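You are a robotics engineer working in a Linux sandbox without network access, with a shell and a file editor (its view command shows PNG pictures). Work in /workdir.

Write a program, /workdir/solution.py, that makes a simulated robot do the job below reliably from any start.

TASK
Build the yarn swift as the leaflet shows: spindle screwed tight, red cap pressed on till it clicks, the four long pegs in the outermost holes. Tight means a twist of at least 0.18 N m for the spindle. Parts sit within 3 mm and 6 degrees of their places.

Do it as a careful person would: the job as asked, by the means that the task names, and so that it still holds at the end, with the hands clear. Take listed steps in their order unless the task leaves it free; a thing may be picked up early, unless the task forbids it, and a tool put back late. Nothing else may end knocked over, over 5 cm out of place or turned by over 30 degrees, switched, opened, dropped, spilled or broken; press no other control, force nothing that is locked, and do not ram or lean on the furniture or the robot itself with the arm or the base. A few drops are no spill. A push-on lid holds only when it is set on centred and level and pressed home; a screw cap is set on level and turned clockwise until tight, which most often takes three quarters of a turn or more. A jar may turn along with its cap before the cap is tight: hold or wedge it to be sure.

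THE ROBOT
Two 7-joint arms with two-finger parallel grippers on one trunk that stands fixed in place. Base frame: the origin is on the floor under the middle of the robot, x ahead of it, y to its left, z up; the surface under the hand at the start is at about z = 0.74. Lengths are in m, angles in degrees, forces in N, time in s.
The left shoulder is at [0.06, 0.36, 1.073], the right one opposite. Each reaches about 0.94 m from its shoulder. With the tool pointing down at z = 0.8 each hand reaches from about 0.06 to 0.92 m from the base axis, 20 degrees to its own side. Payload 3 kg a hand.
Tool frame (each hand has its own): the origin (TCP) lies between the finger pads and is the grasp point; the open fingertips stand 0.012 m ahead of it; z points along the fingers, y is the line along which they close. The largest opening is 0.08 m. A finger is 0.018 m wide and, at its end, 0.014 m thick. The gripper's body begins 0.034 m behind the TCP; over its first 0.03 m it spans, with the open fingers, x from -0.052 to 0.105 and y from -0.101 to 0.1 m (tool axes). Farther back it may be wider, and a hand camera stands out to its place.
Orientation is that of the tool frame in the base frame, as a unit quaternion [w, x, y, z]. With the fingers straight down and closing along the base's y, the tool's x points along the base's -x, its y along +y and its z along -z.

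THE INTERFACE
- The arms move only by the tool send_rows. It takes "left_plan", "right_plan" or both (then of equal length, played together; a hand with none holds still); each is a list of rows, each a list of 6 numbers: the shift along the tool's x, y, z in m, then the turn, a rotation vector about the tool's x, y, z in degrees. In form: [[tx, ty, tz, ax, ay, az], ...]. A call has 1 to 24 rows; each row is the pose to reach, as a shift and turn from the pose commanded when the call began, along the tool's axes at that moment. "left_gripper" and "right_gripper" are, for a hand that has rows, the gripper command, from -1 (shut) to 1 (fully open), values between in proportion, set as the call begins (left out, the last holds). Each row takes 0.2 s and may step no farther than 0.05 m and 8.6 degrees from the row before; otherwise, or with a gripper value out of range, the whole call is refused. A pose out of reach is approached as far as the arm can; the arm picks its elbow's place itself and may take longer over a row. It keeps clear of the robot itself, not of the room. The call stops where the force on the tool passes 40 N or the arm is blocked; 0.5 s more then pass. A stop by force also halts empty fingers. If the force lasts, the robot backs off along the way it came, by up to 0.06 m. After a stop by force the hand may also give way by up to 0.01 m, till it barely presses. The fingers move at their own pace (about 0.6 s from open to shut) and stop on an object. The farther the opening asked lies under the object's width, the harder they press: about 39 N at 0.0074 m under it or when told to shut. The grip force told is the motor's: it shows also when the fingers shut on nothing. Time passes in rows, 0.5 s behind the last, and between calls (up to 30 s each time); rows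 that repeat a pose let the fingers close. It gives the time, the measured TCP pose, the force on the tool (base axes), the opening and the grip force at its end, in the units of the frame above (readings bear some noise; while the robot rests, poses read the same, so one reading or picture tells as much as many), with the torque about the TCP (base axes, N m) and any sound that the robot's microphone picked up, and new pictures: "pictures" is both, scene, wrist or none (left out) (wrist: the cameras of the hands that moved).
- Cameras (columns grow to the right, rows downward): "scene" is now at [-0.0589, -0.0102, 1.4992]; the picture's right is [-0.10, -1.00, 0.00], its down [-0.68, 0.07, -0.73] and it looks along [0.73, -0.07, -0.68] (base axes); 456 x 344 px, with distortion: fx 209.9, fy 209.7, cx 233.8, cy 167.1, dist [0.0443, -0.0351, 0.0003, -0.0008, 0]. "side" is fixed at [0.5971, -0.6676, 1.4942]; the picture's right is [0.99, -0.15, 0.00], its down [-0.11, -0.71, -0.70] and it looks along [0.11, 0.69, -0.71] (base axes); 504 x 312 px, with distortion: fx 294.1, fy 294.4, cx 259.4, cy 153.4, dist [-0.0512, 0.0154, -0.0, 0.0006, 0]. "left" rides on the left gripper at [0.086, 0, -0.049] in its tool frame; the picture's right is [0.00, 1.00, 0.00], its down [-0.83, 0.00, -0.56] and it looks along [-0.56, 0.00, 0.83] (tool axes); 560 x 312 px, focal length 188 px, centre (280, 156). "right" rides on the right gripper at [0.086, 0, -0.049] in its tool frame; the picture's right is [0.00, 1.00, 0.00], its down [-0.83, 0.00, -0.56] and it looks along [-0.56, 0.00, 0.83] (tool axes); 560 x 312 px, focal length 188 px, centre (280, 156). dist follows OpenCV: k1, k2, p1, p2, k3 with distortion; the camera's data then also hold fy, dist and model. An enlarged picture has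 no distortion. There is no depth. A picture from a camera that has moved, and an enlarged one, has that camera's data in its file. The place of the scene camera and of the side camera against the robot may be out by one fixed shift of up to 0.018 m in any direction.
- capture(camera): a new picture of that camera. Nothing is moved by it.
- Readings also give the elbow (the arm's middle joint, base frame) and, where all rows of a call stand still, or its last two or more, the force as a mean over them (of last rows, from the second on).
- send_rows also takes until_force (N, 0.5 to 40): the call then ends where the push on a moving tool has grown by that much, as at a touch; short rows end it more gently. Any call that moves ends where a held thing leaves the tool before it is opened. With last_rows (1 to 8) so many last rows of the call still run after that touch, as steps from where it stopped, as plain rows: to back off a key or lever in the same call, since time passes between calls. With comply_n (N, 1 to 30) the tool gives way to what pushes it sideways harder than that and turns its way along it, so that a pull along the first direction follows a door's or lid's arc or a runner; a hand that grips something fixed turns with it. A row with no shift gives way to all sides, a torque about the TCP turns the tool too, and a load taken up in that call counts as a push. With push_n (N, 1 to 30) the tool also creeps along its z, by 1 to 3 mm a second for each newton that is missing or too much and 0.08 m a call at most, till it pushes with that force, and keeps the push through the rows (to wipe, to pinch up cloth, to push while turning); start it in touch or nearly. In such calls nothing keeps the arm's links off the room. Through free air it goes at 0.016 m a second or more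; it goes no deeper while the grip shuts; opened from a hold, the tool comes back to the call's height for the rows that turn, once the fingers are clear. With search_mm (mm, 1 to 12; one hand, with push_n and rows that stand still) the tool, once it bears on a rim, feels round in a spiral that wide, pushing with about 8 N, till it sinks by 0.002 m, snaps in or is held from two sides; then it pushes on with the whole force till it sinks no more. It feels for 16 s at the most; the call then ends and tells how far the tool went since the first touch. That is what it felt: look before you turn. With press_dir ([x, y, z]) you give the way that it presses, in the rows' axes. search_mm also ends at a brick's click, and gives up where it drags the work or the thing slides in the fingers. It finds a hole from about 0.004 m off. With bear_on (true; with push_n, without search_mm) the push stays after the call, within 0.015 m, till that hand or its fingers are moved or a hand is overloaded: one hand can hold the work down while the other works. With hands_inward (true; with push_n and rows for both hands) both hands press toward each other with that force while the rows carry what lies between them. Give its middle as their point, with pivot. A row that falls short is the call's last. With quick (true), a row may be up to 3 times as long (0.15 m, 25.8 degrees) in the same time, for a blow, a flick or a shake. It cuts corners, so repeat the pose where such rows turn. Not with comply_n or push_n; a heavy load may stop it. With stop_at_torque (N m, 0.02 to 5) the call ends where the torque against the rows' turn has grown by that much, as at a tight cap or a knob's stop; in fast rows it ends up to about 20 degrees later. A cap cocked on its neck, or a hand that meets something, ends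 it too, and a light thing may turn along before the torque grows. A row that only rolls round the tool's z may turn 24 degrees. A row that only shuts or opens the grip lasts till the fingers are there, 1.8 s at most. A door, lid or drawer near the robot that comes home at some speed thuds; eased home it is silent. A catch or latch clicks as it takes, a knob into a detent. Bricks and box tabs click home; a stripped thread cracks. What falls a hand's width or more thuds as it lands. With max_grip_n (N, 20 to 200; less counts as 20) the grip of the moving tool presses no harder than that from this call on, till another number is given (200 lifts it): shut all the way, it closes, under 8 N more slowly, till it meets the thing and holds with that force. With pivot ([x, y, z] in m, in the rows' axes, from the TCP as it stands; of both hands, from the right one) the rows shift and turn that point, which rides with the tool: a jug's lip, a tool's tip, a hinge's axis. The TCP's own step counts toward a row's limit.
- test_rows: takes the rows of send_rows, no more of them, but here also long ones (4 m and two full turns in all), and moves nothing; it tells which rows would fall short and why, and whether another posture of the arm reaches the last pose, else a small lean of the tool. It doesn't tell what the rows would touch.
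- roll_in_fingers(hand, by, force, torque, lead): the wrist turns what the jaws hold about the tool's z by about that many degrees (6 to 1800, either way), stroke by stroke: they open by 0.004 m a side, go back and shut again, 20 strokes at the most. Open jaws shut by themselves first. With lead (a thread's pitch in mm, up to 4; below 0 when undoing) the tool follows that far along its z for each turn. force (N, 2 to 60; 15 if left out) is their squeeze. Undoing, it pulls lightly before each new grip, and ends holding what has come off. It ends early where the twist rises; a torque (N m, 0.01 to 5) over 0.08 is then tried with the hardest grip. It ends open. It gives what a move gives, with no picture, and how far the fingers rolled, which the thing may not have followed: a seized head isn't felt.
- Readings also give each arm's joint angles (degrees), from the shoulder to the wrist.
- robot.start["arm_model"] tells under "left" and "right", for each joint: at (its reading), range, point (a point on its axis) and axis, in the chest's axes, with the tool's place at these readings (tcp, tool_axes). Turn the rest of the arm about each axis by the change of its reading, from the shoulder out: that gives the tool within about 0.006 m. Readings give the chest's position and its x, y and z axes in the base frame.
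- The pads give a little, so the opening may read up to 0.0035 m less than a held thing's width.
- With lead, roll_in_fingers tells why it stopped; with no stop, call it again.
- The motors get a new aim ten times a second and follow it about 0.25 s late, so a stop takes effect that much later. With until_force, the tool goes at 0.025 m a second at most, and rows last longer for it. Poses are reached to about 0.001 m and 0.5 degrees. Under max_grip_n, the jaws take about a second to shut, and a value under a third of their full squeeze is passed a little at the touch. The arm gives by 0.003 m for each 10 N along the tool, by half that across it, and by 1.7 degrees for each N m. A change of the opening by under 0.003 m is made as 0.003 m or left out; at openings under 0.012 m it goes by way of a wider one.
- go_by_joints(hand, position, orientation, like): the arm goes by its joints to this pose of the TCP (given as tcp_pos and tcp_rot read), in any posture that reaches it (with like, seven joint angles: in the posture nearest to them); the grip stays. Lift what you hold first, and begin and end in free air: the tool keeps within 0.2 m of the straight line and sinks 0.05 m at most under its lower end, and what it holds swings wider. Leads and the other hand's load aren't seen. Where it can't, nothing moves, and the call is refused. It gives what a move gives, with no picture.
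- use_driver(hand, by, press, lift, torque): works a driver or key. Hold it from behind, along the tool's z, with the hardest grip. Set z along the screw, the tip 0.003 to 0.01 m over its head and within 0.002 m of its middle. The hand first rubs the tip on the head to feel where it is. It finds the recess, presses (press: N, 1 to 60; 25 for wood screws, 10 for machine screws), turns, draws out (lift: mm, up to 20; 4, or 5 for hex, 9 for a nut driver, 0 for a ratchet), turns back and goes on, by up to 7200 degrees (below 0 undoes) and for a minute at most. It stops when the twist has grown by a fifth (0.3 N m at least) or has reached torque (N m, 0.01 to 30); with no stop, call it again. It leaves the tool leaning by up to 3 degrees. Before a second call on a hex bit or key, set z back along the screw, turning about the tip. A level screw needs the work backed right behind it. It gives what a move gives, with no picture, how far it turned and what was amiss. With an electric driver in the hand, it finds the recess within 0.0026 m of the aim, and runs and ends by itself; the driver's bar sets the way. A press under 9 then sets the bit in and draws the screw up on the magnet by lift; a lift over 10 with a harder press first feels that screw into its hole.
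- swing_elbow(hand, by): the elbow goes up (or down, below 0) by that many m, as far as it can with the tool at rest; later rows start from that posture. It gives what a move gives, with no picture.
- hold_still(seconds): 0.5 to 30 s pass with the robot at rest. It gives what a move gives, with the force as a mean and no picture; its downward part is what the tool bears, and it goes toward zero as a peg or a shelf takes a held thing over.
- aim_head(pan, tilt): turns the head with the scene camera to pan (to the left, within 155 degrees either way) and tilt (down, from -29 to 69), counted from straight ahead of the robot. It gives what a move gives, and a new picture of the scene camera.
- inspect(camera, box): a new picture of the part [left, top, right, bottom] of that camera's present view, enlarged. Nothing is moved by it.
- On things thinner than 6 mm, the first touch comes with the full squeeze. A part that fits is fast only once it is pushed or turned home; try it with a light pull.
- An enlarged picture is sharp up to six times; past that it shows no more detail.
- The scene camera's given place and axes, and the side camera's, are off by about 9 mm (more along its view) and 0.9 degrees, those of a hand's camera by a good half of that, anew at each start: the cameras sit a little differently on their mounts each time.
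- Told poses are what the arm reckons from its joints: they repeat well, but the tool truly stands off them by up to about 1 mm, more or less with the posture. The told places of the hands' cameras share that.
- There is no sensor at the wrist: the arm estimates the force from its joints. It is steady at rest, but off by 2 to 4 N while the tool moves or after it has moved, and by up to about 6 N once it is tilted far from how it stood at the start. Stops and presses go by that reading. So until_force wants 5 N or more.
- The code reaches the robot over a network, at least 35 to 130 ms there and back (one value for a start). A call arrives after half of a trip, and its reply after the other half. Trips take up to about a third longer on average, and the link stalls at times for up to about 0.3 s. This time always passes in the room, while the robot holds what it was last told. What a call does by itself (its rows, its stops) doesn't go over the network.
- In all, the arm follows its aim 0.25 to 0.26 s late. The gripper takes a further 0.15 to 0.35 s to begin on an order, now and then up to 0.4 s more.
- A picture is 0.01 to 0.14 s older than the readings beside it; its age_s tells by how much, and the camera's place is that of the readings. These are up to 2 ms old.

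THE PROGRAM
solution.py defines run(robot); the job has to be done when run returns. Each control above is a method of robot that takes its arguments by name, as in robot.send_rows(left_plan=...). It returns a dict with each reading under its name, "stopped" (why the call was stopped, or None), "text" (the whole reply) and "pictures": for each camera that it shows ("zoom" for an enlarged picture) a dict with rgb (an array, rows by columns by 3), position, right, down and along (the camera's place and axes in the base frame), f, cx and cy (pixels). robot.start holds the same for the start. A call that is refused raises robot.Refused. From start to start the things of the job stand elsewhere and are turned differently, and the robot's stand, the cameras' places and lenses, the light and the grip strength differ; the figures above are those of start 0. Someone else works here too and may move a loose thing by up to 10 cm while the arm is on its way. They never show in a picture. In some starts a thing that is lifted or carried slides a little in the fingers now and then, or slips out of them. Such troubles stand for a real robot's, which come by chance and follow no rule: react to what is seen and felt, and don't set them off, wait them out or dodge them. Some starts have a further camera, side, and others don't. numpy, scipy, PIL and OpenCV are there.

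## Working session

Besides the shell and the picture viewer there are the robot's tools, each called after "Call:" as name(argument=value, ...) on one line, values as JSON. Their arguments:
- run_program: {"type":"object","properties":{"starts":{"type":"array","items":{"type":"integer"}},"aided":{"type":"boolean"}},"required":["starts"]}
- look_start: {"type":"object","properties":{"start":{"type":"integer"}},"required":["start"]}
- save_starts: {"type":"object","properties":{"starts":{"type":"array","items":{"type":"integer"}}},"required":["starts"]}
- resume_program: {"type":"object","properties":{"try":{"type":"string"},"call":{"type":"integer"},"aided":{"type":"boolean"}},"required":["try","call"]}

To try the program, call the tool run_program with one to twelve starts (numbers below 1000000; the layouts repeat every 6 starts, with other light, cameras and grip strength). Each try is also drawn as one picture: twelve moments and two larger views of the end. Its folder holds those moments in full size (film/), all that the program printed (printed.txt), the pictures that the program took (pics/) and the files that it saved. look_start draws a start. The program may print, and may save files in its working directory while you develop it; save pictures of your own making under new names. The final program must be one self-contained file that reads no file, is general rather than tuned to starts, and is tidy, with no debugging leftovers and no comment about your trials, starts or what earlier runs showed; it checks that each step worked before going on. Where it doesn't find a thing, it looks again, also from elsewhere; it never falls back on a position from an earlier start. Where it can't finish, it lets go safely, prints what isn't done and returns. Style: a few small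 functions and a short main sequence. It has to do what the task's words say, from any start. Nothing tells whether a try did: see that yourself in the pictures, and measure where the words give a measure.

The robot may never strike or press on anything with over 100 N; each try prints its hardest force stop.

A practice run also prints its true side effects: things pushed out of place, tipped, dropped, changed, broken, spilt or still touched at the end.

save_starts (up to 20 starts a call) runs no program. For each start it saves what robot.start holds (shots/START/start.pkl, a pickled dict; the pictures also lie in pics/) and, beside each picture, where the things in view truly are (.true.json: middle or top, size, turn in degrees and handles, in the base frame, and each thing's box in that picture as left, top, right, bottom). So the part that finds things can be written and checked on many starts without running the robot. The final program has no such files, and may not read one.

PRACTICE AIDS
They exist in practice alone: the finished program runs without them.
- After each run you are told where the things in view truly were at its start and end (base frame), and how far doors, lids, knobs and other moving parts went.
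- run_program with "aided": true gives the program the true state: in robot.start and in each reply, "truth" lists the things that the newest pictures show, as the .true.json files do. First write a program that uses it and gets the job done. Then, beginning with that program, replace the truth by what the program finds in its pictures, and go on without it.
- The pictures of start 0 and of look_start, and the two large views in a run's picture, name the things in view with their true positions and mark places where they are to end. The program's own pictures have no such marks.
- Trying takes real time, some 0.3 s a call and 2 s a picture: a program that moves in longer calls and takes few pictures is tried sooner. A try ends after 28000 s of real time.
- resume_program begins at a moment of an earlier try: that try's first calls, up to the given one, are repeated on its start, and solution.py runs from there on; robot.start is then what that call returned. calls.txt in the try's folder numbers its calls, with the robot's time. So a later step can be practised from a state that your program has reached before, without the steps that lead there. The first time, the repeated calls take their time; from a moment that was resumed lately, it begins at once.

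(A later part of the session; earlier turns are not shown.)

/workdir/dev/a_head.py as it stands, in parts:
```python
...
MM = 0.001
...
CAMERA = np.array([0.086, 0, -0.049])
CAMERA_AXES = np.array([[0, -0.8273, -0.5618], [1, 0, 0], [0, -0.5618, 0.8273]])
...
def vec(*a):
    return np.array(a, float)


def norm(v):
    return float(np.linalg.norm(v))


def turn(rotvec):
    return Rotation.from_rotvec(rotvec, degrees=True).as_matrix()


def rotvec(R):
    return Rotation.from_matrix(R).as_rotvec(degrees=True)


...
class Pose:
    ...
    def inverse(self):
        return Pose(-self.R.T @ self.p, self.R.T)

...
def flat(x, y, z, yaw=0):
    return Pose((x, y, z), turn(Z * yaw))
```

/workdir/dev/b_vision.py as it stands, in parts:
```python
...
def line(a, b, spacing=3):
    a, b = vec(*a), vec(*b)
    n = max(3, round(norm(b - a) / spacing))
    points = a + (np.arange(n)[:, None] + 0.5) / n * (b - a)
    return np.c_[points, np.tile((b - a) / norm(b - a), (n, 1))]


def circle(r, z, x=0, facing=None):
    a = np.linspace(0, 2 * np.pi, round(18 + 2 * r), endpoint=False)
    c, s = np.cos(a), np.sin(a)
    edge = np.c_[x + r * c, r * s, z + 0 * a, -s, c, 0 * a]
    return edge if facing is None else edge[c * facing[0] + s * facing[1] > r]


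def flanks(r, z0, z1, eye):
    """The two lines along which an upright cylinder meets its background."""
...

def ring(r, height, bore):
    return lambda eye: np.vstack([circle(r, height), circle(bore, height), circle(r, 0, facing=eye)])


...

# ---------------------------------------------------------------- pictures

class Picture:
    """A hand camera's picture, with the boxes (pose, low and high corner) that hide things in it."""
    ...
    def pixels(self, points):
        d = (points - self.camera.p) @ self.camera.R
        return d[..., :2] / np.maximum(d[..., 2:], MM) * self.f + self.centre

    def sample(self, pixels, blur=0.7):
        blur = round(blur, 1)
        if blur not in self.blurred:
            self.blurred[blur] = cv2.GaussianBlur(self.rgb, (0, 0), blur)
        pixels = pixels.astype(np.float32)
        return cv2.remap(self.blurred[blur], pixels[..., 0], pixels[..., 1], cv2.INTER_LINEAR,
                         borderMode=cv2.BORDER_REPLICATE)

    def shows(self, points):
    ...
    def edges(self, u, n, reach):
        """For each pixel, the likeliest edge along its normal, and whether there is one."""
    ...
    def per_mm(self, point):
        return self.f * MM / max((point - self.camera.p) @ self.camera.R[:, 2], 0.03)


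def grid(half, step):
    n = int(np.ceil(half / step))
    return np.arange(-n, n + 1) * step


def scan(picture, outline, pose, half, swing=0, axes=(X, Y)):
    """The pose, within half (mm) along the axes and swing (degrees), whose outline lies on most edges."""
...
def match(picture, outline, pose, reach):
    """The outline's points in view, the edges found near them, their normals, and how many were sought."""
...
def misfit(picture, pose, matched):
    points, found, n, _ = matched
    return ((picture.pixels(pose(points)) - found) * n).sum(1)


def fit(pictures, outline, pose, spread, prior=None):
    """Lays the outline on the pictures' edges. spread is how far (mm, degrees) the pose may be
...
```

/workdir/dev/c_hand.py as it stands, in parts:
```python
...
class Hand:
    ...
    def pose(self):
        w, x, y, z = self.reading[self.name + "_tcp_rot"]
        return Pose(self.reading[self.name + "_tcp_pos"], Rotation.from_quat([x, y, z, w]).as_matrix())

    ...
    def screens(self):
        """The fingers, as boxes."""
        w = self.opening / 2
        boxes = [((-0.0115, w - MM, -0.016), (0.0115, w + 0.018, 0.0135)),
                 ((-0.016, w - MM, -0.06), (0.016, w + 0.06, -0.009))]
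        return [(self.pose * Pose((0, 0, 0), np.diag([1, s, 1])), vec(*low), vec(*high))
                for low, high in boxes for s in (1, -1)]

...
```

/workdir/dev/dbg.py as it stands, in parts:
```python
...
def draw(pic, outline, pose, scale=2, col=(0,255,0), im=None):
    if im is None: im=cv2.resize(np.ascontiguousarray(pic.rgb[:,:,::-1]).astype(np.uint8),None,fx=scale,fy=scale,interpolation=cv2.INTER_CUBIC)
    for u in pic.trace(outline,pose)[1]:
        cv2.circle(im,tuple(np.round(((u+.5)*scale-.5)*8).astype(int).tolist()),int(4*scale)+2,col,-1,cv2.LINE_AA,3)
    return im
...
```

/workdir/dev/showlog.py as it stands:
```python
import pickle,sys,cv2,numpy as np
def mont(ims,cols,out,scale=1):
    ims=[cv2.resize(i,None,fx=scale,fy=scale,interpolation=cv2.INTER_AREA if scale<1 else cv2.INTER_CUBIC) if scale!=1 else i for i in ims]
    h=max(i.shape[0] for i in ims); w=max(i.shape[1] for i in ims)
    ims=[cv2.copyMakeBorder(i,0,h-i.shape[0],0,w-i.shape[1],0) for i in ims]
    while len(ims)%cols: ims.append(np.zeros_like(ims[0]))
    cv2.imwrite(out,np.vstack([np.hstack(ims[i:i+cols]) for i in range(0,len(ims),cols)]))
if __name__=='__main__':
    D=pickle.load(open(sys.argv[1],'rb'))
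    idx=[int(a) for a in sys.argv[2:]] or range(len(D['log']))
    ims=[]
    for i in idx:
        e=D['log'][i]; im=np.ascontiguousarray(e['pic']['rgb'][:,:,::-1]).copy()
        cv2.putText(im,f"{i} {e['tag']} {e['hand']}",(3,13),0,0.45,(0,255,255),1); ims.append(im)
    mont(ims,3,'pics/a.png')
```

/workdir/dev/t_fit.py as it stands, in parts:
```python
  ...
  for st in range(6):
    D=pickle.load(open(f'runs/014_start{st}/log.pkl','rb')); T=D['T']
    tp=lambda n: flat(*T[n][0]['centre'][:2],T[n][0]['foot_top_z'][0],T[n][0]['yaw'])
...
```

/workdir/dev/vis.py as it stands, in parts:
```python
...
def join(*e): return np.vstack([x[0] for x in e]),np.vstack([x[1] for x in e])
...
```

View /workdir/pics/a.png

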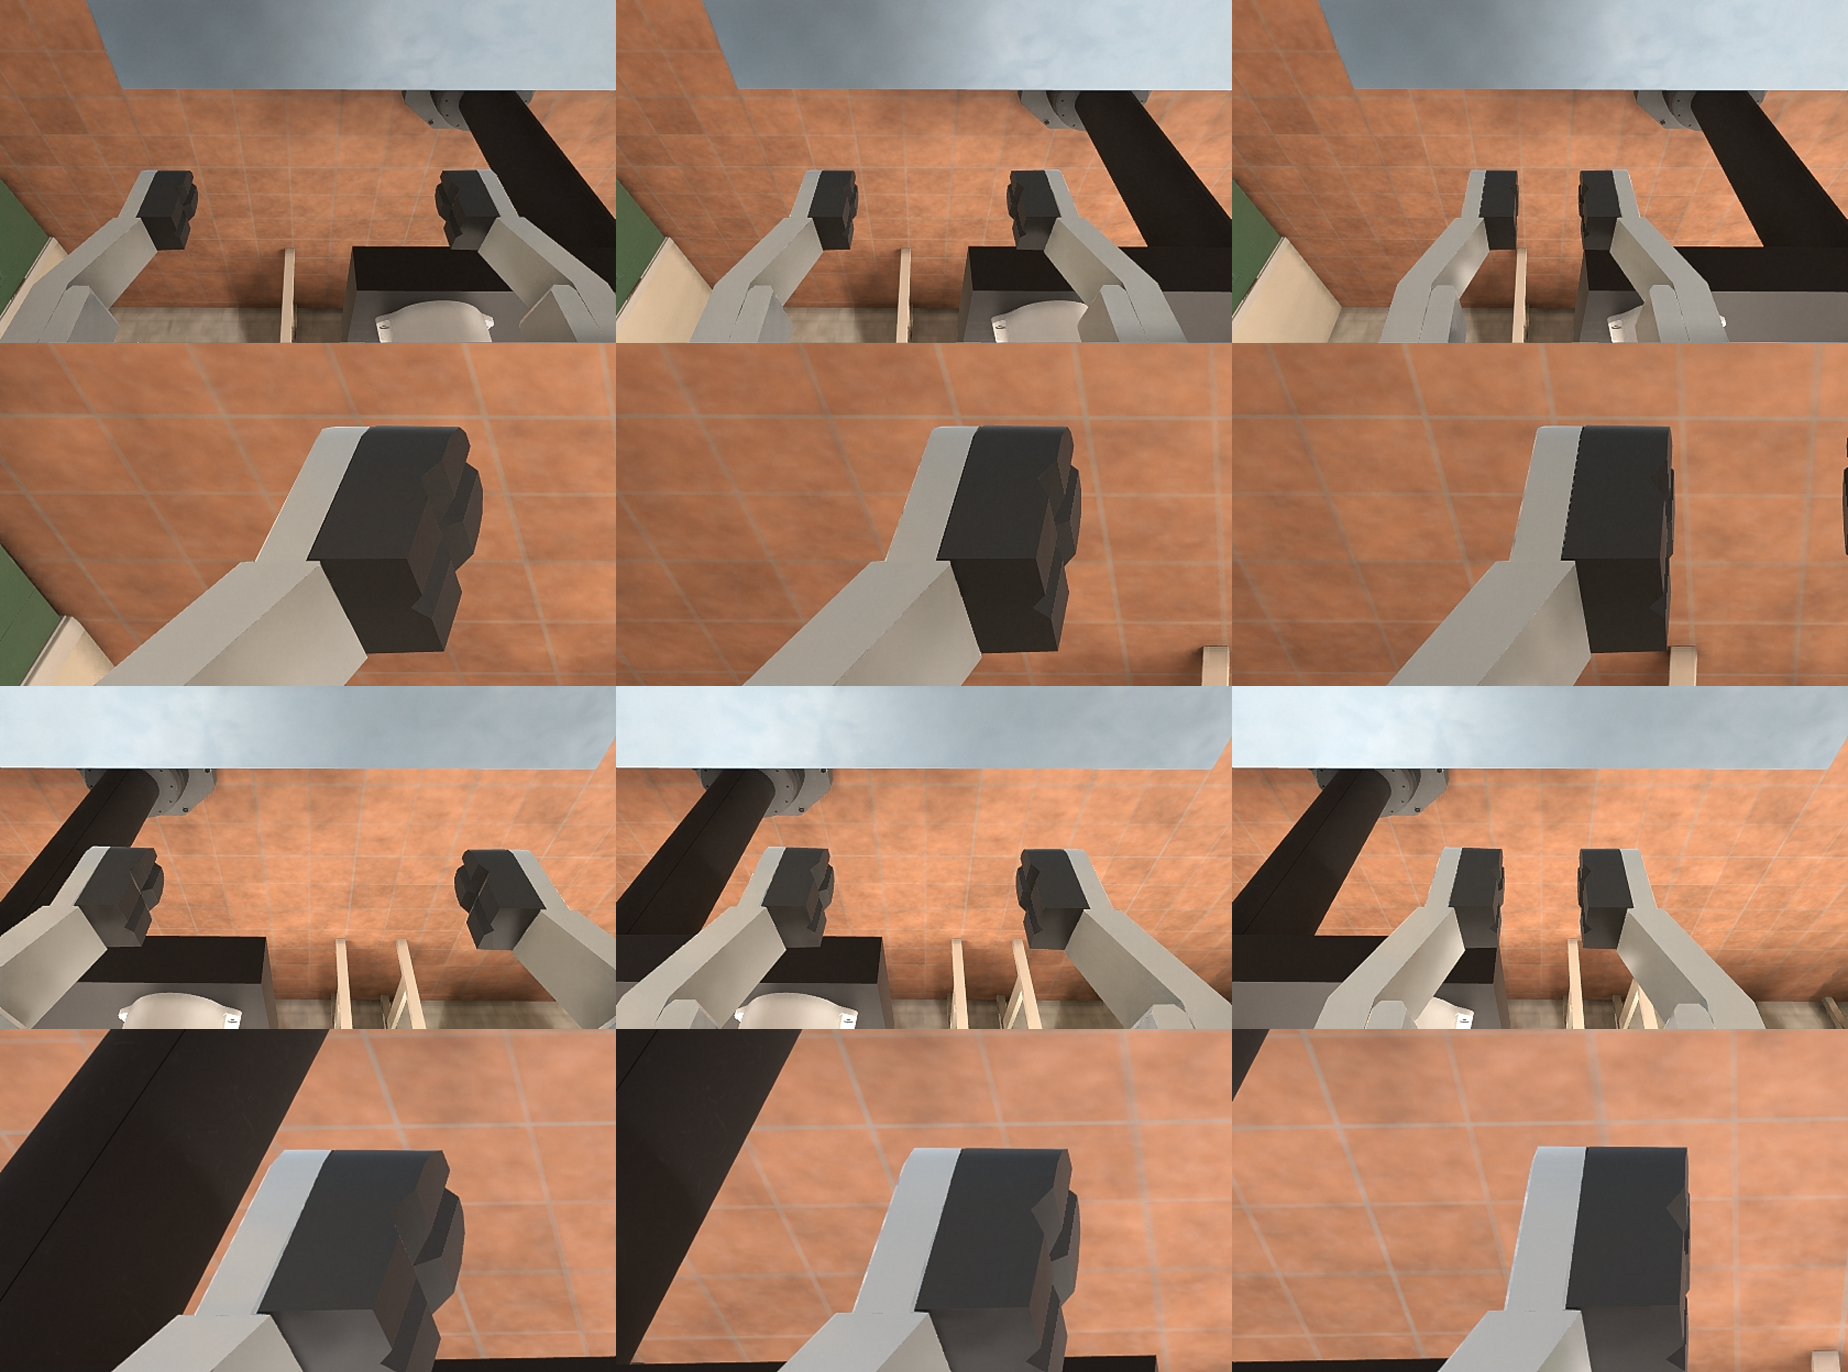

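```bash
cd /workdir; cat > dev/t_fing.py <<'E'
exec(open('dev/t_fit.py').read().split("if __name__")[0])
M=pickle.load(open('dev/mounts.pkl','rb'))
D=pickle.load(open('runs/015_start0/log.pkl','rb'))['log']
I=Pose((0,0,0))
p=Picture(D[1]['pic'],I,Pose(*M[0,'left']))
def back(u,v,x):
    uv=vec(u/1.1,(v-343)/1.1); d=p.camera.R@np.r_[(uv-p.centre)/p.f,1]; q=p.camera.p+d*(x*MM-p.camera.p[0])/d[0]
    return (vec(q[0],-q[1]-D[1]['open']/2,q[2])/MM).round(2)
for n,u,v,x in (('A',324,429,9),('B',372,427,9),('C',461,427,9),('D',255,562,9),('E',308,559,9),('F',415,559,9),('G',444,651,-9),('H',367,652,-9),('I',321,562,9),('J',243,562,9),('J2',85,685,9),('H2',340,685,-9),('G2',461,594,-9),('K',145,685,9)): print(n,back(u,v,x))
E
python dev/t_fing.py
```

```text
A [ 9.   13.79  9.1 ]
B [9.   8.68 9.34]
C [ 9.   -0.98  9.31]
D [ 9.   14.27 -6.08]
E [ 9.    9.34 -5.79]
F [ 9.   -0.89 -5.82]
G [-9.    0.23 -5.45]
H [-9.    8.39 -5.53]
I [ 9.    7.97 -6.1 ]
J [ 9.   15.41 -6.08]
J2 [  9.    23.74 -17.17]
H2 [-9.    9.98 -8.86]
G2 [-9.    0.19  0.77]
K [  9.    18.59 -17.19]
```

```bash
cd /workdir; cat >> dev/t_fing.py <<'E'
print()
xs=10.5
L0=[(back(330,427.5,xs),back(455,427,xs)),(back(370,431,xs),back(310,555,xs)),(back(322,433,xs),back(257,558,xs)),(back(371,652,-9),back(440,651,-9)),
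    (back(323,566,xs),back(365,648,-9)),(back(238,566,xs),back(85,685,xs)),(back(364,657,-9),back(340,685,-9)),(back(445,647,-9),back(460,598,-9))]
L0=np.array(L0)
def fingers(L,opening):
    one=np.vstack([line(a,b,1) for a,b in L])+vec(0,opening/2/MM,0,0,0,0)
    both=np.vstack([one,one*vec(1,-1,1,1,-1,1)])
    return lambda eye:both
sets=[]
for st in (0,3):
    D=pickle.load(open(f'runs/015_start{st}/log.pkl','rb'))['log']
    for h in ('left','right'): sets.append(((st,h),[e for e in D if e['hand']==h]))
for st in (1,2,4,5):
    D=pickle.load(open(f'runs/014_start{st}/log.pkl','rb'))['log']
    for h in ('left','right'): sets.append(((st,h),[e for e in D if e['hand']==h and e['tag'].startswith('survey')]))
N=len(sets); pics=[[Picture(e['pic'],I,Pose(*M[k])) for e in E] for k,E in sets]
ms=np.zeros((N,6))
def mount(i,m): return Pose(*M[sets[i][0]])*Pose(m[:3]*MM,turn(m[3:]))
for i,(k,E) in enumerate(sets):
    o=fingers(L0,E[0]['open']); pose=scan(pics[i][0],o,I,3,0,(Y,CAMERA_AXES[:,1])); pose,q=fit(pics[i][:1],o,pose,vec(3,3,3,.5,.5,.5),I)
    d=Pose(*M[k]).inverse()*(pose.inverse()*Pose(*M[k])); ms[i]=np.r_[d.p/MM,rotvec(d.R)]; print(k,ms[i].round(2),round(q,2))
L=L0.copy()
cnt=[len(line(a,b,1)) for a,b in L0]
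def pts(L,op):
    one=np.vstack([a+(np.arange(n)[:,None]+.5)/n*(b-a) for (a,b),n in zip(L,cnt)])+vec(0,op/2/MM,0)
    return np.vstack([one,one*vec(1,-1,1)])*MM
lid=np.tile(np.repeat(np.arange(len(cnt)),cnt),2)
for reach in (.6,.4,.3):
    obs=[]
    for i,(k,E) in enumerate(sets):
        for p,e in zip(pics[i],E):
            p.camera=mount(i,ms[i]); P=pts(L,e['open']); u=p.pixels(P); d=(L[:,1]-L[:,0])[lid]; d[len(d)//2:,1]*=-1
            t=p.pixels(P+d*1e-5)-u; t/=np.linalg.norm(t,axis=1)[:,None]; n=np.c_[t[:,1],-t[:,0]]
            f,ok=p.edges(u,n,max(1.5,reach*p.per_mm(P[0]))); ok&=p.shows(P); obs.append((i,p,e['open'],ok,f[ok],n[ok]))
    def err(x):
        L=x[:L0.size].reshape(L0.shape); m=x[L0.size:].reshape(N,6); r=[]
        cams=[mount(i,m[i]) for i in range(N)]
        for i,p,op,ok,f,n in obs:
            p.camera=cams[i]; r.append(((p.pixels(pts(L,op)[ok])-f)*n).sum(1))
        e=np.concatenate(r); e=np.sign(e)*np.sqrt(np.log1p((e/.3)**2))
        return np.r_[e,(m/vec(.8,.8,.8,.25,.25,.5)).ravel()*3,(L-L0).ravel()/1.5]
    r=least_squares(err,np.r_[L.ravel(),ms.ravel()],max_nfev=15); L=r.x[:L0.size].reshape(L0.shape); ms=r.x[L0.size:].reshape(N,6)
    print(np.median(abs(r.fun)))
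print(L.round(2).reshape(-1,6)); print(ms.round(2))
pickle.dump((L,{k:(mount(i,ms[i]).p,mount(i,ms[i]).R) for i,(k,E) in enumerate(sets)}),open('dev/fing.pkl','wb'))
ims=[]
for i,j in ((0,0),(0,1),(0,3),(3,0),(3,1),(5,0)):
    p=pics[i][j]; p.camera=mount(i,ms[i]); ims.append(draw(p,fingers(L,sets[i][1][j]['open']),I,1.1))
mont(ims,3,'pics/a.png')
E
time python dev/t_fing.py | tail -40
```

```text
J2 [  9.    23.74 -17.17]
H2 [-9.    9.98 -8.86]
G2 [-9.    0.19  0.77]
K [  9.    18.59 -17.19]

(0, 'left') [ 0.47 -0.36  0.42 -0.22 -0.21 -0.05] 0.87
(0, 'right') [-0.12 -0.31 -0.1   0.02  0.09 -0.02] 0.86
(3, 'left') [ 0.25 -0.41  0.41 -0.22 -0.05 -0.37] 0.89
(3, 'right') [ 0.94 -0.38 -0.79  0.38  0.01 -0.77] 0.82
(1, 'left') [-0.2   0.08 -0.24 -0.06  0.01  0.43] 0.96
(1, 'right') [-0.23  0.56 -0.68 -0.13 -0.08  0.2 ] 0.94
(2, 'left') [-0.02 -0.2  -0.85 -0.25  0.    0.07] 0.98
(2, 'right') [-0.07 -0.25  0.07 -0.19  0.01  0.12] 0.98
(4, 'left') [ 0.24  0.55  0.95 -0.15 -0.07 -0.27] 0.96
(4, 'right') [-0.02  0.35 -0.12 -0.01  0.    0.05] 0.96
(5, 'left') [-0.89  0.06 -0.38 -0.34  0.25  0.04] 0.95
(5, 'right') [ 0.54 -0.62 -0.15 -0.11 -0.11 -0.41] 0.94
0.4757475533359118
0.4966972182755096
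0.49498633041991774
[[  8.88  12.54   9.89   6.83  -0.53  11.1 ]
 [  8.63   9.52   8.56   8.86   9.41  -5.59]
 [  8.82  14.34   6.56   8.81  14.44  -7.34]
 [ -8.98   7.96  -5.41  -8.95   0.67  -5.23]
 [ 10.31   8.05  -5.86  -8.7    8.03  -5.81]
 [  8.99  16.43  -7.    10.02  22.91 -18.31]
 [ -9.01   8.19  -6.1   -9.15   9.65  -8.94]
 [ -8.91   0.15  -5.12  -8.67  -0.02   0.18]]
[[-0.46 -0.37  0.31 -0.09  0.17 -0.2 ]
 [-0.31 -0.48  0.17 -0.05  0.17 -0.08]
 [ 0.26 -0.15  0.41 -0.04 -0.04 -0.34]
 [ 0.74 -0.94 -0.35  0.1   0.04 -0.81]
 [ 0.    0.07 -0.03 -0.03 -0.04  0.49]
 [-0.31  0.73 -0.5  -0.01 -0.05  0.17]
 [ 0.03  0.04 -0.85 -0.01 -0.02  0.03]
 [ 0.01 -0.08  0.11 -0.01 -0.03  0.18]
 [ 0.07  0.71  0.86  0.08 -0.02 -0.3 ]
 [-0.    0.3  -0.01  0.06 -0.01  0.05]
 [-0.22  0.52 -0.44  0.   -0.01  0.09]
 [ 0.26 -0.64 -0.05  0.    0.   -0.46]]
real	0m23.034s
user	0m31.178s
sys	0m0.323s
```

View /workdir/pics/a.png

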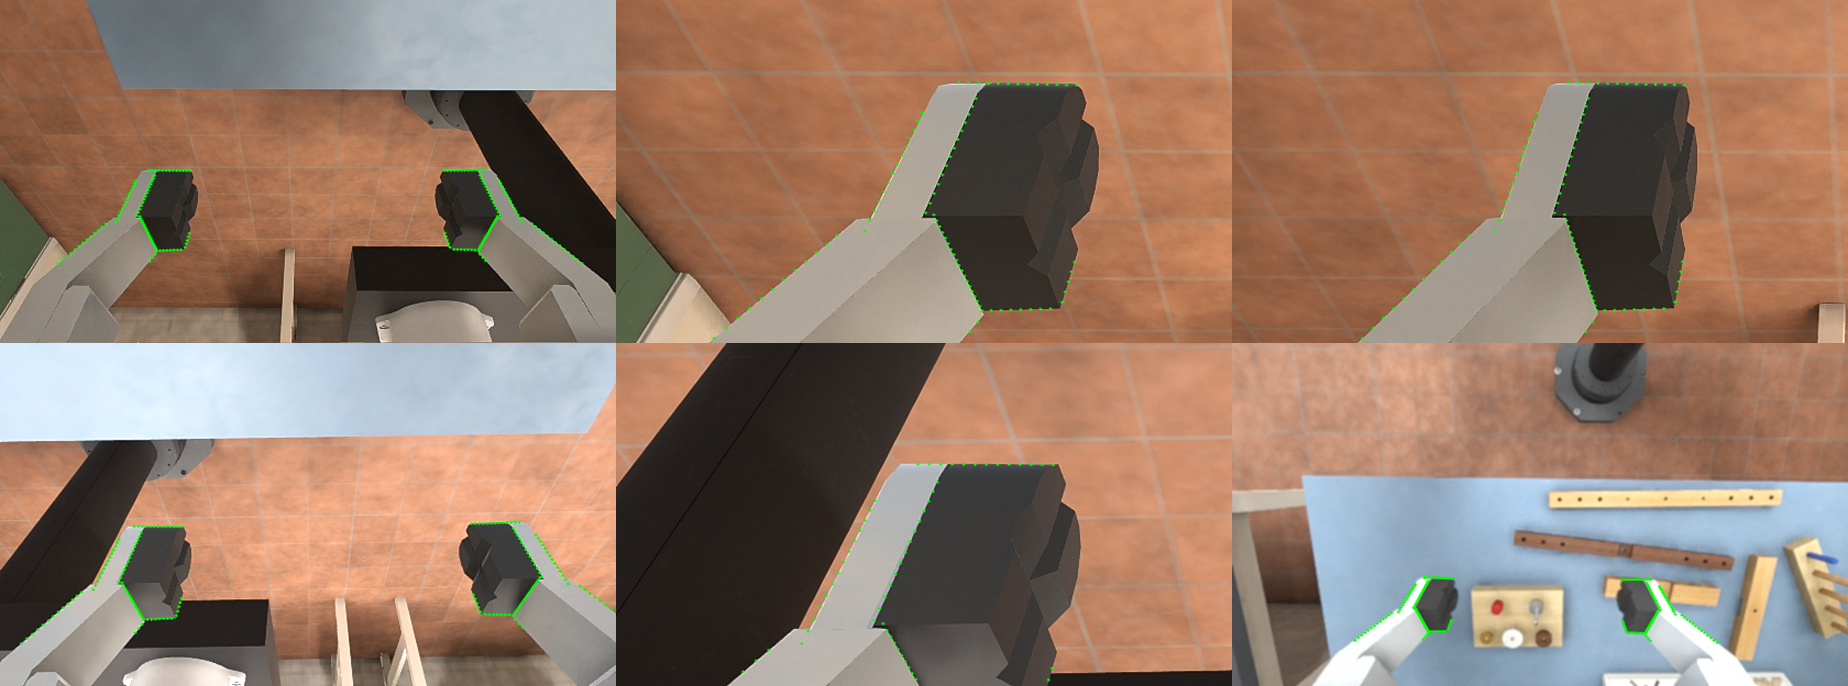

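```bash
cd /workdir; cat > dev/t_fing2.py <<'E'
exec(open('dev/t_fit.py').read().split("if __name__")[0])
L,M=pickle.load(open('dev/fing.pkl','rb'))
FINGER=[((7.85,12.5,10.5),(7.85,1,10.5)),((8.72,9.46,8),(8.85,9.42,-5)),((8.8,14.35,8),(8.8,14.43,-5)),((-8.97,7.5,-5.36),(-8.97,1,-5.28)),
 ((8,8.05,-5.85),(-8,8.03,-5.81)),((9,16.43,-7),(10,22.9,-18.3)),((-9,8.2,-6.1),(-9.15,9.65,-8.95))]
def fingers(opening):
    one=np.vstack([line(a,b,.7) for a,b in FINGER])+vec(0,opening/2/MM,0,0,0,0)
    return lambda eye:np.vstack([one,one*vec(1,-1,1,1,-1,1)])
I=Pose((0,0,0)); NOM=Pose(CAMERA,CAMERA_AXES)
def cal(E):
    p=Picture(E[0]['pic'],I,NOM); o=fingers(E[0]['open']); best=(0,None)
    ray=CAMERA/-norm(CAMERA)*vec(1,1,1); ray=-CAMERA/norm(CAMERA); axes=(Y,np.cross(Y,ray))
    for d in grid(16,4):
        pose=scan(p,o,Pose(ray*d*MM),16,0,axes); pose,q=fit([p],o,pose,vec(30,30,30,1,1,1),I)
        if q>best[0]: best=(q,pose)
    q,pose=best
    pics=[Picture(e['pic'],Pose((0,0,0)),NOM) for e in E if e['open']==E[0]['open'] or abs(e['open']-E[0]['open'])<3e-4]
    pose,q=fit(pics,o,pose,vec(30,30,30,1,1,1),I)
    return pose.inverse()*NOM,q
for st in range(6):
  for h in ('left','right'):
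    for run in ('014','015'):
        try: D=pickle.load(open(f'runs/{run}_start{st}/log.pkl','rb'))['log']
        except: continue
        E=[e for e in D if e['hand']==h and (e['tag']=='survey' or e['tag']=='f0.08')]
        t=time.time(); m,q=cal(E); ref=Pose(*M[st,h]); d=ref.inverse()*m
        print(st,h,run,(d.p/MM).round(2),rotvec(d.R).round(2),'tcp',((m*ref.inverse()).p/MM).round(2),round(q,2),round(time.time()-t,1))
E
python dev/t_fing2.py
```

```text
0 left 014 [ 0.37  0.44 -0.27] [ 0.23 -0.14  0.08] tcp [ 0.01  0.06 -0.07] 1.0 0.4
0 left 015 [0.92 0.05 0.06] [ 0.   -0.36  0.21] tcp [-0.09  0.12  0.03] 0.97 0.4
0 right 014 [ 0.23 -0.02  0.05] [-0.06 -0.12  0.06] tcp [-0.06  0.03 -0.02] 0.99 0.3
0 right 015 [-0.12 -0.1   0.13] [-0.1   0.04 -0.02] tcp [-0.07 -0.06  0.04] 0.96 0.3
1 left 014 [ 0.53  0.16 -0.07] [ 0.12 -0.23  0.12] tcp [0.01 0.11 0.02] 0.99 0.3
1 right 014 [ 0.7   0.49 -0.36] [ 0.33 -0.29  0.15] tcp [ 0.11  0.13 -0.08] 0.95 0.4
2 left 014 [ 0.2   0.23 -0.12] [ 0.15 -0.08  0.06] tcp [ 0.01  0.04 -0.01] 0.99 0.3
2 right 014 [ 0.32  0.05 -0.05] [ 0.04 -0.14  0.06] tcp [ 0.01  0.06 -0.  ] 0.99 0.3
3 left 014 [-0.34  0.23 -0.29] [ 0.16  0.13 -0.09] tcp [ 0.12 -0.04 -0.11] 0.99 0.3
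3 left 015 [-0.23  0.1  -0.16] [ 0.09  0.1  -0.06] tcp [ 0.08 -0.01 -0.04] 0.98 0.4
3 right 014 [ 0.14 -0.18 -0.02] [-0.12 -0.02 -0.01] tcp [ 0.06  0.11 -0.09] 0.99 0.3
3 right 015 [-1.01  0.16 -0.04] [ 0.11  0.44 -0.21] tcp [ 0.02 -0.17  0.02] 0.98 0.3
4 left 014 [-0.02  0.51 -0.31] [0.33 0.01 0.  ] tcp [ 0.04  0.   -0.03] 1.0 0.3
4 right 014 [ 0.33  0.34 -0.23] [ 0.23 -0.15  0.08] tcp [ 0.04  0.05 -0.03] 1.0 0.3
5 left 014 [-0.49  0.43 -0.29] [ 0.28  0.21 -0.08] tcp [ 0.04 -0.08 -0.04] 1.0 0.3
5 right 014 [-0.42 -0.11  0.06] [-0.08  0.17 -0.11] tcp [-0.   -0.09 -0.  ] 1.0 0.3
```

```bash
cd /workdir; cat > dev/t_col.py <<'E'
exec(open('dev/t_fit.py').read().split("if __name__")[0])
L,M=pickle.load(open('dev/fing.pkl','rb'))
out={}
for st in range(6):
    D=pickle.load(open(f'runs/014_start{st}/log.pkl','rb')); T=D['T']; Lg=D['log']
    for i in (0,2,10,25,11,12,13,14,15,27):
        e=Lg[i]; p=Picture(e['pic'],Pose(e['tcp'],e['R']),Pose(*M[st,e['hand']]))
        h=Hand.__new__(Hand); h.name='x'; h.reading={'x_opening':e['open'],'x_tcp_pos':e['tcp'],'x_tcp_rot':np.roll(Rotation.from_matrix(e['R']).as_quat(),1)}; p.screens=h.screens()
        for n,pts in (('spacer ring',circle(11,0)),('bearing washer',circle(13,0)),('top washer',circle(9,0)),('spindle cap',circle(6,-4)),('spindle',circle(10,-45)),('yarn end peg',circle(2,-3)),('skein peg',circle(2,-3)),
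                      ('pale swift arm',line((-200,8,0),(200,8,0))),('dark swift arm',line((-200,8,0),(200,8,0))),('swift foot',line((-100,8,0),(100,8,0))),('parts board',line((-80,0,-12),(80,0,-12))),('peg holder',line((16,-100,0),(16,100,0)))):
            t=T[n][0]; P=flat(*t['centre'][:2],t['foot_top_z'][1],t['yaw'])(pts[:,:3]*MM); P=P[p.shows(P)]
            if len(P)>10:
                c=np.median(p.sample(p.pixels(P)[None])[0],0); l=np.log(c+5); out.setdefault(n,[]).append((l[0]-l[1],l[1]-l[2],l.mean()))
        if i in (0,2,10,25):
            g=np.mgrid[.58:.98:.02,-.6:.6:.02].reshape(2,-1).T; P=np.c_[g,g[:,0]*0+.74]; P=P[p.shows(P)]
            c=np.median(p.sample(p.pixels(P)[None])[0],0); l=np.log(c+5); out.setdefault('table',[]).append((l[0]-l[1],l[1]-l[2],l.mean()))
for n,v in out.items(): v=np.array(v); print(f'{n:16s}',len(v),np.median(v,0).round(2),v.min(0).round(2),v.max(0).round(2))
E
python dev/t_col.py
```

```text
spacer ring      25 [0.39 0.31 4.49] [0.28 0.2  4.29] [0.45 0.41 4.69]
bearing washer   33 [0.04 0.07 5.43] [-0.    0.    5.09] [0.1  0.12 5.56]
spindle          25 [0.06 0.08 5.21] [-0.   0.   4.5] [0.13 0.16 5.56]
yarn end peg     19 [-0.34 -0.47  4.62] [-0.39 -0.54  4.19] [-0.21 -0.39  5.01]
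skein peg        16 [0.26 0.44 4.87] [0.22 0.38 4.62] [0.34 0.52 5.17]
pale swift arm   14 [0.19 0.38 5.22] [0.12 0.31 4.94] [0.25 0.45 5.35]
dark swift arm   15 [0.34 0.26 4.63] [0.28 0.19 4.3 ] [0.41 0.33 4.83]
swift foot       12 [0.24 0.44 5.18] [0.21 0.36 4.85] [0.3  0.5  5.27]
parts board      45 [0.15 0.3  5.2 ] [0.08 0.24 4.83] [0.2  0.39 5.4 ]
peg holder       24 [0.14 0.31 5.12] [0.1  0.24 4.73] [0.24 0.43 5.38]
table            24 [-0.09  0.01  5.03] [-0.14 -0.09  4.72] [0.03 0.1  5.25]
top washer       24 [0.3  0.78 4.62] [0.2  0.58 4.42] [0.35 0.88 4.82]
spindle cap      19 [1.21 0.14 4.41] [1.02 0.05 4.2 ] [1.28 0.3  4.59]
```

```bash
cd /workdir; python - <<'E'
s=open('dev/b_vision.py').read()
a=s.index('def ring('); b=s.index('# ---------------------------------------------------------------- pictures')
s=s[:a]+'''def ring(r, height, bore=4.22):
    return lambda eye: np.vstack([circle(r, height), circle(bore, height), circle(r, 0, facing=eye)])


def peg(r, height):
    return lambda eye: np.vstack([flanks(r, 14, height - 3, eye), circle(r - 2.5, height), circle(r, 14, facing=eye)])


def spindle(eye):
    return np.vstack([circle(14.7, 34), circle(14.7, 18, facing=eye), flanks(4, 34, 77, eye), circle(2.5, 79.5)])


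def cap(eye):
    return np.vstack([circle(13, 0, facing=eye), flanks(13, 0, 18, eye), circle(13, 20, facing=-eye)])


def fingers(opening):
    """The sharp edges of both fingertips, in the tool's frame."""
    ends = [((7.85, 12.5, 10.5), (7.85, 1, 10.5)), ((8.72, 9.46, 8), (8.85, 9.42, -5)),
            ((8.8, 14.35, 8), (8.8, 14.43, -5)), ((-8.97, 7.5, -5.36), (-8.97, 1, -5.28)),
            ((8, 8.05, -5.85), (-8, 8.03, -5.81)), ((9, 16.43, -7), (10, 22.9, -18.3)),
            ((-9, 8.2, -6.1), (-9.15, 9.65, -8.95))]
    one = np.vstack([line(a, b, 0.7) for a, b in ends]) + vec(0, opening / 2 / MM, 0, 0, 0, 0)
    return lambda eye: np.vstack([one, one * vec(1, -1, 1, 1, -1, 1)])


'''+s[b:]
s+='''

def share(picture, outline, pose):
    """How much of the outline lies on edges."""
    matched = match(picture, outline, pose, 2)
    return (np.abs(misfit(picture, pose, matched)) < 1.2).sum() / max(12, matched[3])


# ---------------------------------------------------------------- the table from above

CELL = 3 * MM
CELLS = np.stack(np.meshgrid(np.arange(0.42, 1.04, CELL), np.arange(-0.75, 0.75, CELL), indexing="ij"), -1)
# Each colour's log(red / green), log(green / blue) and log brightness, less those of the table.
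COLOURS = [("table", (0, 0, 0)), ("table", (0.03, 0.03, -0.5)), ("white", (0.14, 0.07, 0.3)),
           ("pale", (0.24, 0.29, 0.15)), ("pale", (0.32, 0.42, 0.1)), ("dark", (0.45, 0.28, -0.47)),
           ("brass", (0.39, 0.77, -0.41)), ("red", (1.2, 0.13, -0.6)), ("blue", (-0.25, -0.48, -0.4))]


def top_view(pictures, z, colour):
    """For each cell at height z, the share of the pictures that show the colour there."""
    points = np.dstack([CELLS, np.full(CELLS.shape[:2], z)])
    votes, views = np.zeros((2,) + CELLS.shape[:2], np.float32)
    wanted = np.array([name == colour for name, _ in COLOURS])
    for picture in pictures:
        seen = picture.shows(points)
        r, g, b = np.log(picture.sample(picture.pixels(points), 0.5) + 5).transpose(2, 0, 1)
        tint = np.dstack([r - g, g - b, (r + g + b) / 3])
        tint -= np.median(tint[seen & (CELLS[..., 0] > 0.56)], axis=0)
        gaps = [(((tint - c) * vec(1, 1, 0.4)) ** 2).sum(2) for _, c in COLOURS]
        votes += seen & wanted[np.argmin(gaps, axis=0)]
        views += seen
    return votes / np.maximum(views, 1)


def stencil(length, width, yaw, is_round):
    """A kernel that gives 1 on a patch of this shape with another colour all round it."""
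    k = grid(length / 2 + 0.025, CELL)
    u, v = np.abs(np.tensordot(turn(-Z * yaw)[:2, :2], np.meshgrid(k, k, indexing="ij"), 1))
    out = np.hypot(u, v) - width / 2 if is_round else np.maximum(u - length / 2, v - width / 2)
    inside, band = out < 0, (out > 3 * MM) & (out < 12 * MM)
    return (inside / inside.sum() - band / band.sum()).astype(np.float32)


def patches(view, length, width, is_round, count=4):
    """The likeliest patches of a shape in a top view, as (score, x, y, yaw)."""
    yaws = [0] if is_round else np.arange(0, 180, np.clip(0.8 / length, 2, 10))
    scores = np.array([cv2.filter2D(view, -1, stencil(length, width, a, is_round)) for a in yaws])
    best, found = scores.max(0), []
    for _ in range(count):
        i, j = np.unravel_index(best.argmax(), best.shape)
        yaw = yaws[scores[:, i, j].argmax()]
        found.append((float(best[i, j]), *CELLS[i, j], yaw))
        near = np.abs((CELLS - CELLS[i, j]) @ turn(Z * yaw)[:2, :2])
        best[(near[..., 0] < length * 0.7) & (near[..., 1] < width)] = -1
    return found
'''
open('dev/b_vision.py','w').write(s)
E
cat > dev/t_surv.py <<'E'
exec(open('dev/t_fit.py').read().split("if __name__")[0])
L,M=pickle.load(open('dev/fing.pkl','rb'))
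def mk(e,m):
    p=Picture(e['pic'],Pose(e['tcp'],e['R']),m)
    h=Hand.__new__(Hand); h.name='x'; h.reading={'x_opening':e['open'],'x_tcp_pos':e['tcp'],'x_tcp_rot':np.roll(Rotation.from_matrix(e['R']).as_quat(),1)}; p.screens=h.screens(); return p
K=[('parts board','pale',.19,.13,.76,0),('pale swift arm','pale',.46,.03,.752,0),('dark swift arm','dark',.46,.03,.752,0),('swift foot','pale',.24,.04,.755,0),('peg holder','pale',.23,.05,.755,0),
 ('spacer ring','dark',.036,.036,.78,1),('bearing washer','white',.042,.042,.777,1),('top washer','brass',.028,.028,.777,1),('spindle','white',.03,.03,.778,1),('spindle cap','red',.026,.026,.778,1),('yarn end peg','blue',.014,.014,.785,1)]
ims=[]
for st in range(6):
    D=pickle.load(open(f'runs/014_start{st}/log.pkl','rb')); T=D['T']; Lg=D['log']
    pics=[mk(Lg[i],Pose(*M[st,Lg[i]['hand']])) for i in (0,2)]
    t=time.time(); row=[]
    for n,c,l,w,z,r in K:
        v=top_view(pics,z,c); P=patches(v,l,w,r); tc=T[n][0]['centre']
        row.append(n[:7]+' '+' '.join(('[%.2f|%d]'%(p[0],np.hypot(p[1]-tc[0],p[2]-tc[1])*1e3) if np.hypot(p[1]-tc[0],p[2]-tc[1])<.03 else '%.2f'%p[0]) for p in P[:3]))
    print(st,round(time.time()-t,1),'; '.join(row))
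    v=np.dstack([top_view(pics,.76,'white')+top_view(pics,.76,'blue'),top_view(pics,.76,'pale')+top_view(pics,.76,'white'),top_view(pics,.76,'dark')+top_view(pics,.76,'white')+top_view(pics,.76,'brass')])+.2*top_view(pics,.76,'table')[...,None]
    ims.append((np.clip(v,0,1)*255).astype(np.uint8)[::-1,::-1].copy())
mont(ims,3,'pics/a.png',1.2)
E
python dev/t_surv.py
```

```text
0 3.2 parts b [0.66|17] 0.41 0.31; pale sw [0.94|1] 0.37 0.37; dark sw [0.96|1] 0.47 0.47; swift f 0.84 0.78 0.78; peg hol 0.76 [0.63|0] 0.61; spacer  [0.76|0] 0.68 0.68; bearing [0.93|2] 0.53 0.41; top was [0.97|4] 0.39 0.30; spindle 0.63 0.55 0.53; spindle [0.88|3] [0.04|23] 0.02; yarn en [0.65|1] [0.23|25] [0.15|11]
1 3.9 parts b [0.62|15] 0.35 0.29; pale sw [0.91|2] 0.43 0.31; dark sw [0.95|5] 0.48 0.47; swift f 0.90 0.78 0.77; peg hol 0.85 0.71 [0.63|7]; spacer  [0.97|2] 0.72 0.69; bearing [0.95|4] 0.56 0.49; top was [0.90|0] 0.40 0.30; spindle 0.75 0.74 0.70; spindle [0.77|1] 0.01 0.01; yarn en [0.50|3] [0.23|19] [0.10|12]
2 3.5 parts b [0.60|6] 0.34 0.30; pale sw [0.95|3] 0.31 0.27; dark sw [0.96|2] 0.47 0.47; swift f 0.79 0.79 0.78; peg hol 0.77 0.61 0.60; spacer  [0.92|2] 0.76 0.74; bearing [0.93|2] 0.34 0.22; top was [0.96|2] 0.40 0.33; spindle 0.56 0.54 [0.46|3]; spindle [0.83|0] [0.07|21] 0.01; yarn en [0.53|0] [0.20|23] [0.08|14]
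3 3.6 parts b [0.66|10] 0.45 0.42; pale sw [0.87|4] 0.33 0.27; dark sw [0.87|3] 0.47 0.46; swift f 0.91 0.82 0.79; peg hol 0.80 [0.69|1] 0.64; spacer  [0.92|8] 0.78 0.68; bearing [0.87|3] 0.75 0.65; top was [0.81|4] 0.22 0.18; spindle 0.68 0.64 0.64; spindle [0.77|2] [0.08|28] 0.02; yarn en [0.38|2] [0.12|9] 0.00
4 3.6 parts b [0.64|17] 0.39 0.32; pale sw [0.89|2] 0.41 0.34; dark sw [0.95|1] 0.47 0.47; swift f 0.87 0.81 0.81; peg hol 0.84 [0.67|1] 0.64; spacer  [0.85|0] 0.76 0.69; bearing [0.93|0] 0.63 0.62; top was [0.93|3] 0.34 0.20; spindle 0.78 0.58 0.56; spindle [0.75|2] 0.00 0.00; yarn en [0.38|4] [0.00|9] 0.00
5 3.8 parts b [0.61|3] 0.40 0.29; pale sw [0.94|2] 0.41 0.34; dark sw [0.89|0] 0.48 0.48; swift f 0.86 0.79 0.79; peg hol 0.80 0.76 [0.66|1]; spacer  [0.90|3] 0.75 0.69; bearing [0.94|3] 0.75 0.49; top was [0.90|6] 0.36 0.33; spindle 0.63 0.62 0.61; spindle [0.80|5] [0.01|16] 0.01; yarn en [0.56|3] [0.25|10] [0.11|13]
```

View /workdir/pics/a.png

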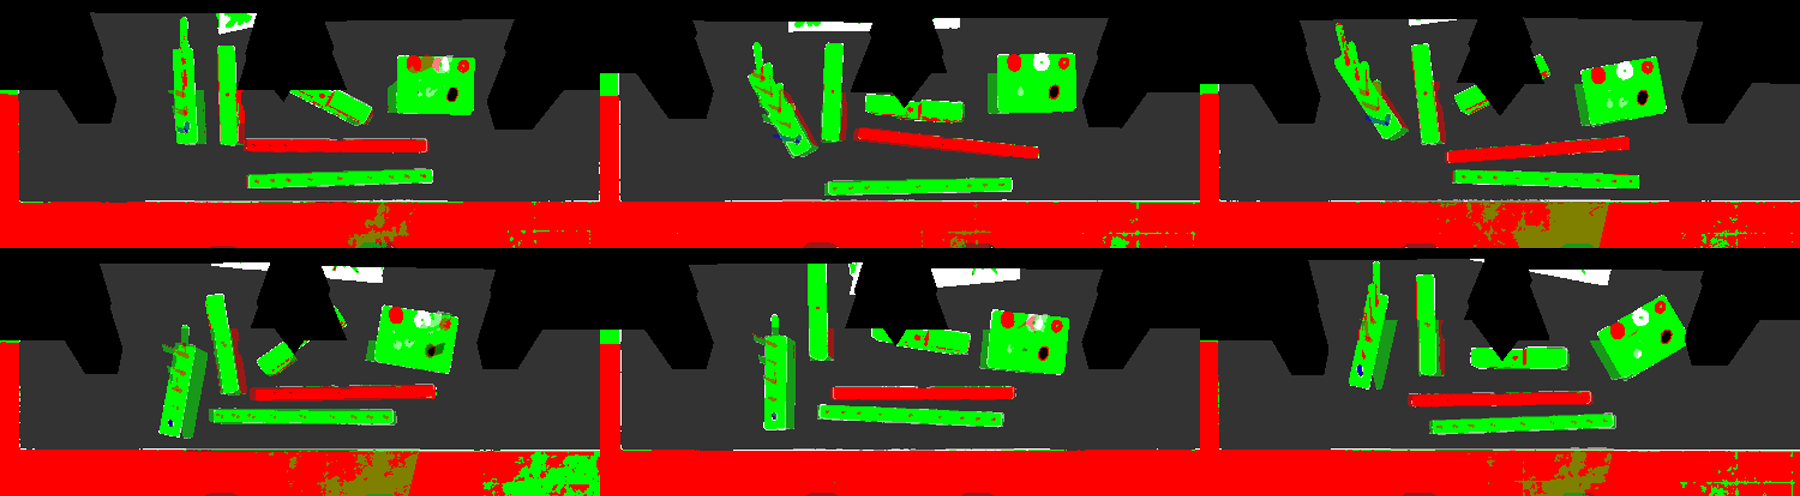

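```bash
cd /workdir; python - <<'E'
import pickle,numpy as np
for s in range(6):
    T=pickle.load(open(f'runs/014_start{s}/log.pkl','rb'))['T']
    b=T['parts board'][0]; a=np.radians(b['yaw']); R=np.array([[np.cos(a),-np.sin(a)],[np.sin(a),np.cos(a)]])
    print([ (n[:7],tuple(((np.array(T[n][0]['centre'][:2])-b['centre'][:2])@R*1e3).round(0).tolist())) for n in ('spindle','spindle cap','spacer ring','bearing washer','top washer')], b['foot_top_z'])
E
python - <<'E'
s=open('/workdir/dev/b_vision.py').read()
s=s.replace('def top_view(pictures, z, colour):','def top_view(pictures, z, colours):').replace('that show the colour there','that show one of the colours there').replace('[name == colour for','[name in colours for')
open('/workdir/dev/b_vision.py','w').write(s)
E
```

```text
[('spindle', (-40.0, -35.0)), ('spindle', (40.0, -35.0)), ('spacer ', (-55.0, 35.0)), ('bearing', (10.0, 35.0)), ('top was', (65.0, 36.0))] [0.74, 0.776]
[('spindle', (-40.0, -35.0)), ('spindle', (40.0, -35.0)), ('spacer ', (-54.0, 35.0)), ('bearing', (11.0, 35.0)), ('top was', (66.0, 35.0))] [0.74, 0.776]
[('spindle', (-40.0, -35.0)), ('spindle', (40.0, -35.0)), ('spacer ', (-54.0, 35.0)), ('bearing', (10.0, 35.0)), ('top was', (65.0, 35.0))] [0.74, 0.776]
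[('spindle', (-40.0, -36.0)), ('spindle', (40.0, -35.0)), ('spacer ', (-56.0, 35.0)), ('bearing', (9.0, 35.0)), ('top was', (64.0, 35.0))] [0.74, 0.776]
[('spindle', (-41.0, -35.0)), ('spindle', (40.0, -35.0)), ('spacer ', (-55.0, 34.0)), ('bearing', (9.0, 35.0)), ('top was', (65.0, 35.0))] [0.74, 0.776]
[('spindle', (-40.0, -35.0)), ('spindle', (40.0, -35.0)), ('spacer ', (-55.0, 35.0)), ('bearing', (10.0, 36.0)), ('top was', (65.0, 36.0))] [0.74, 0.776]
```

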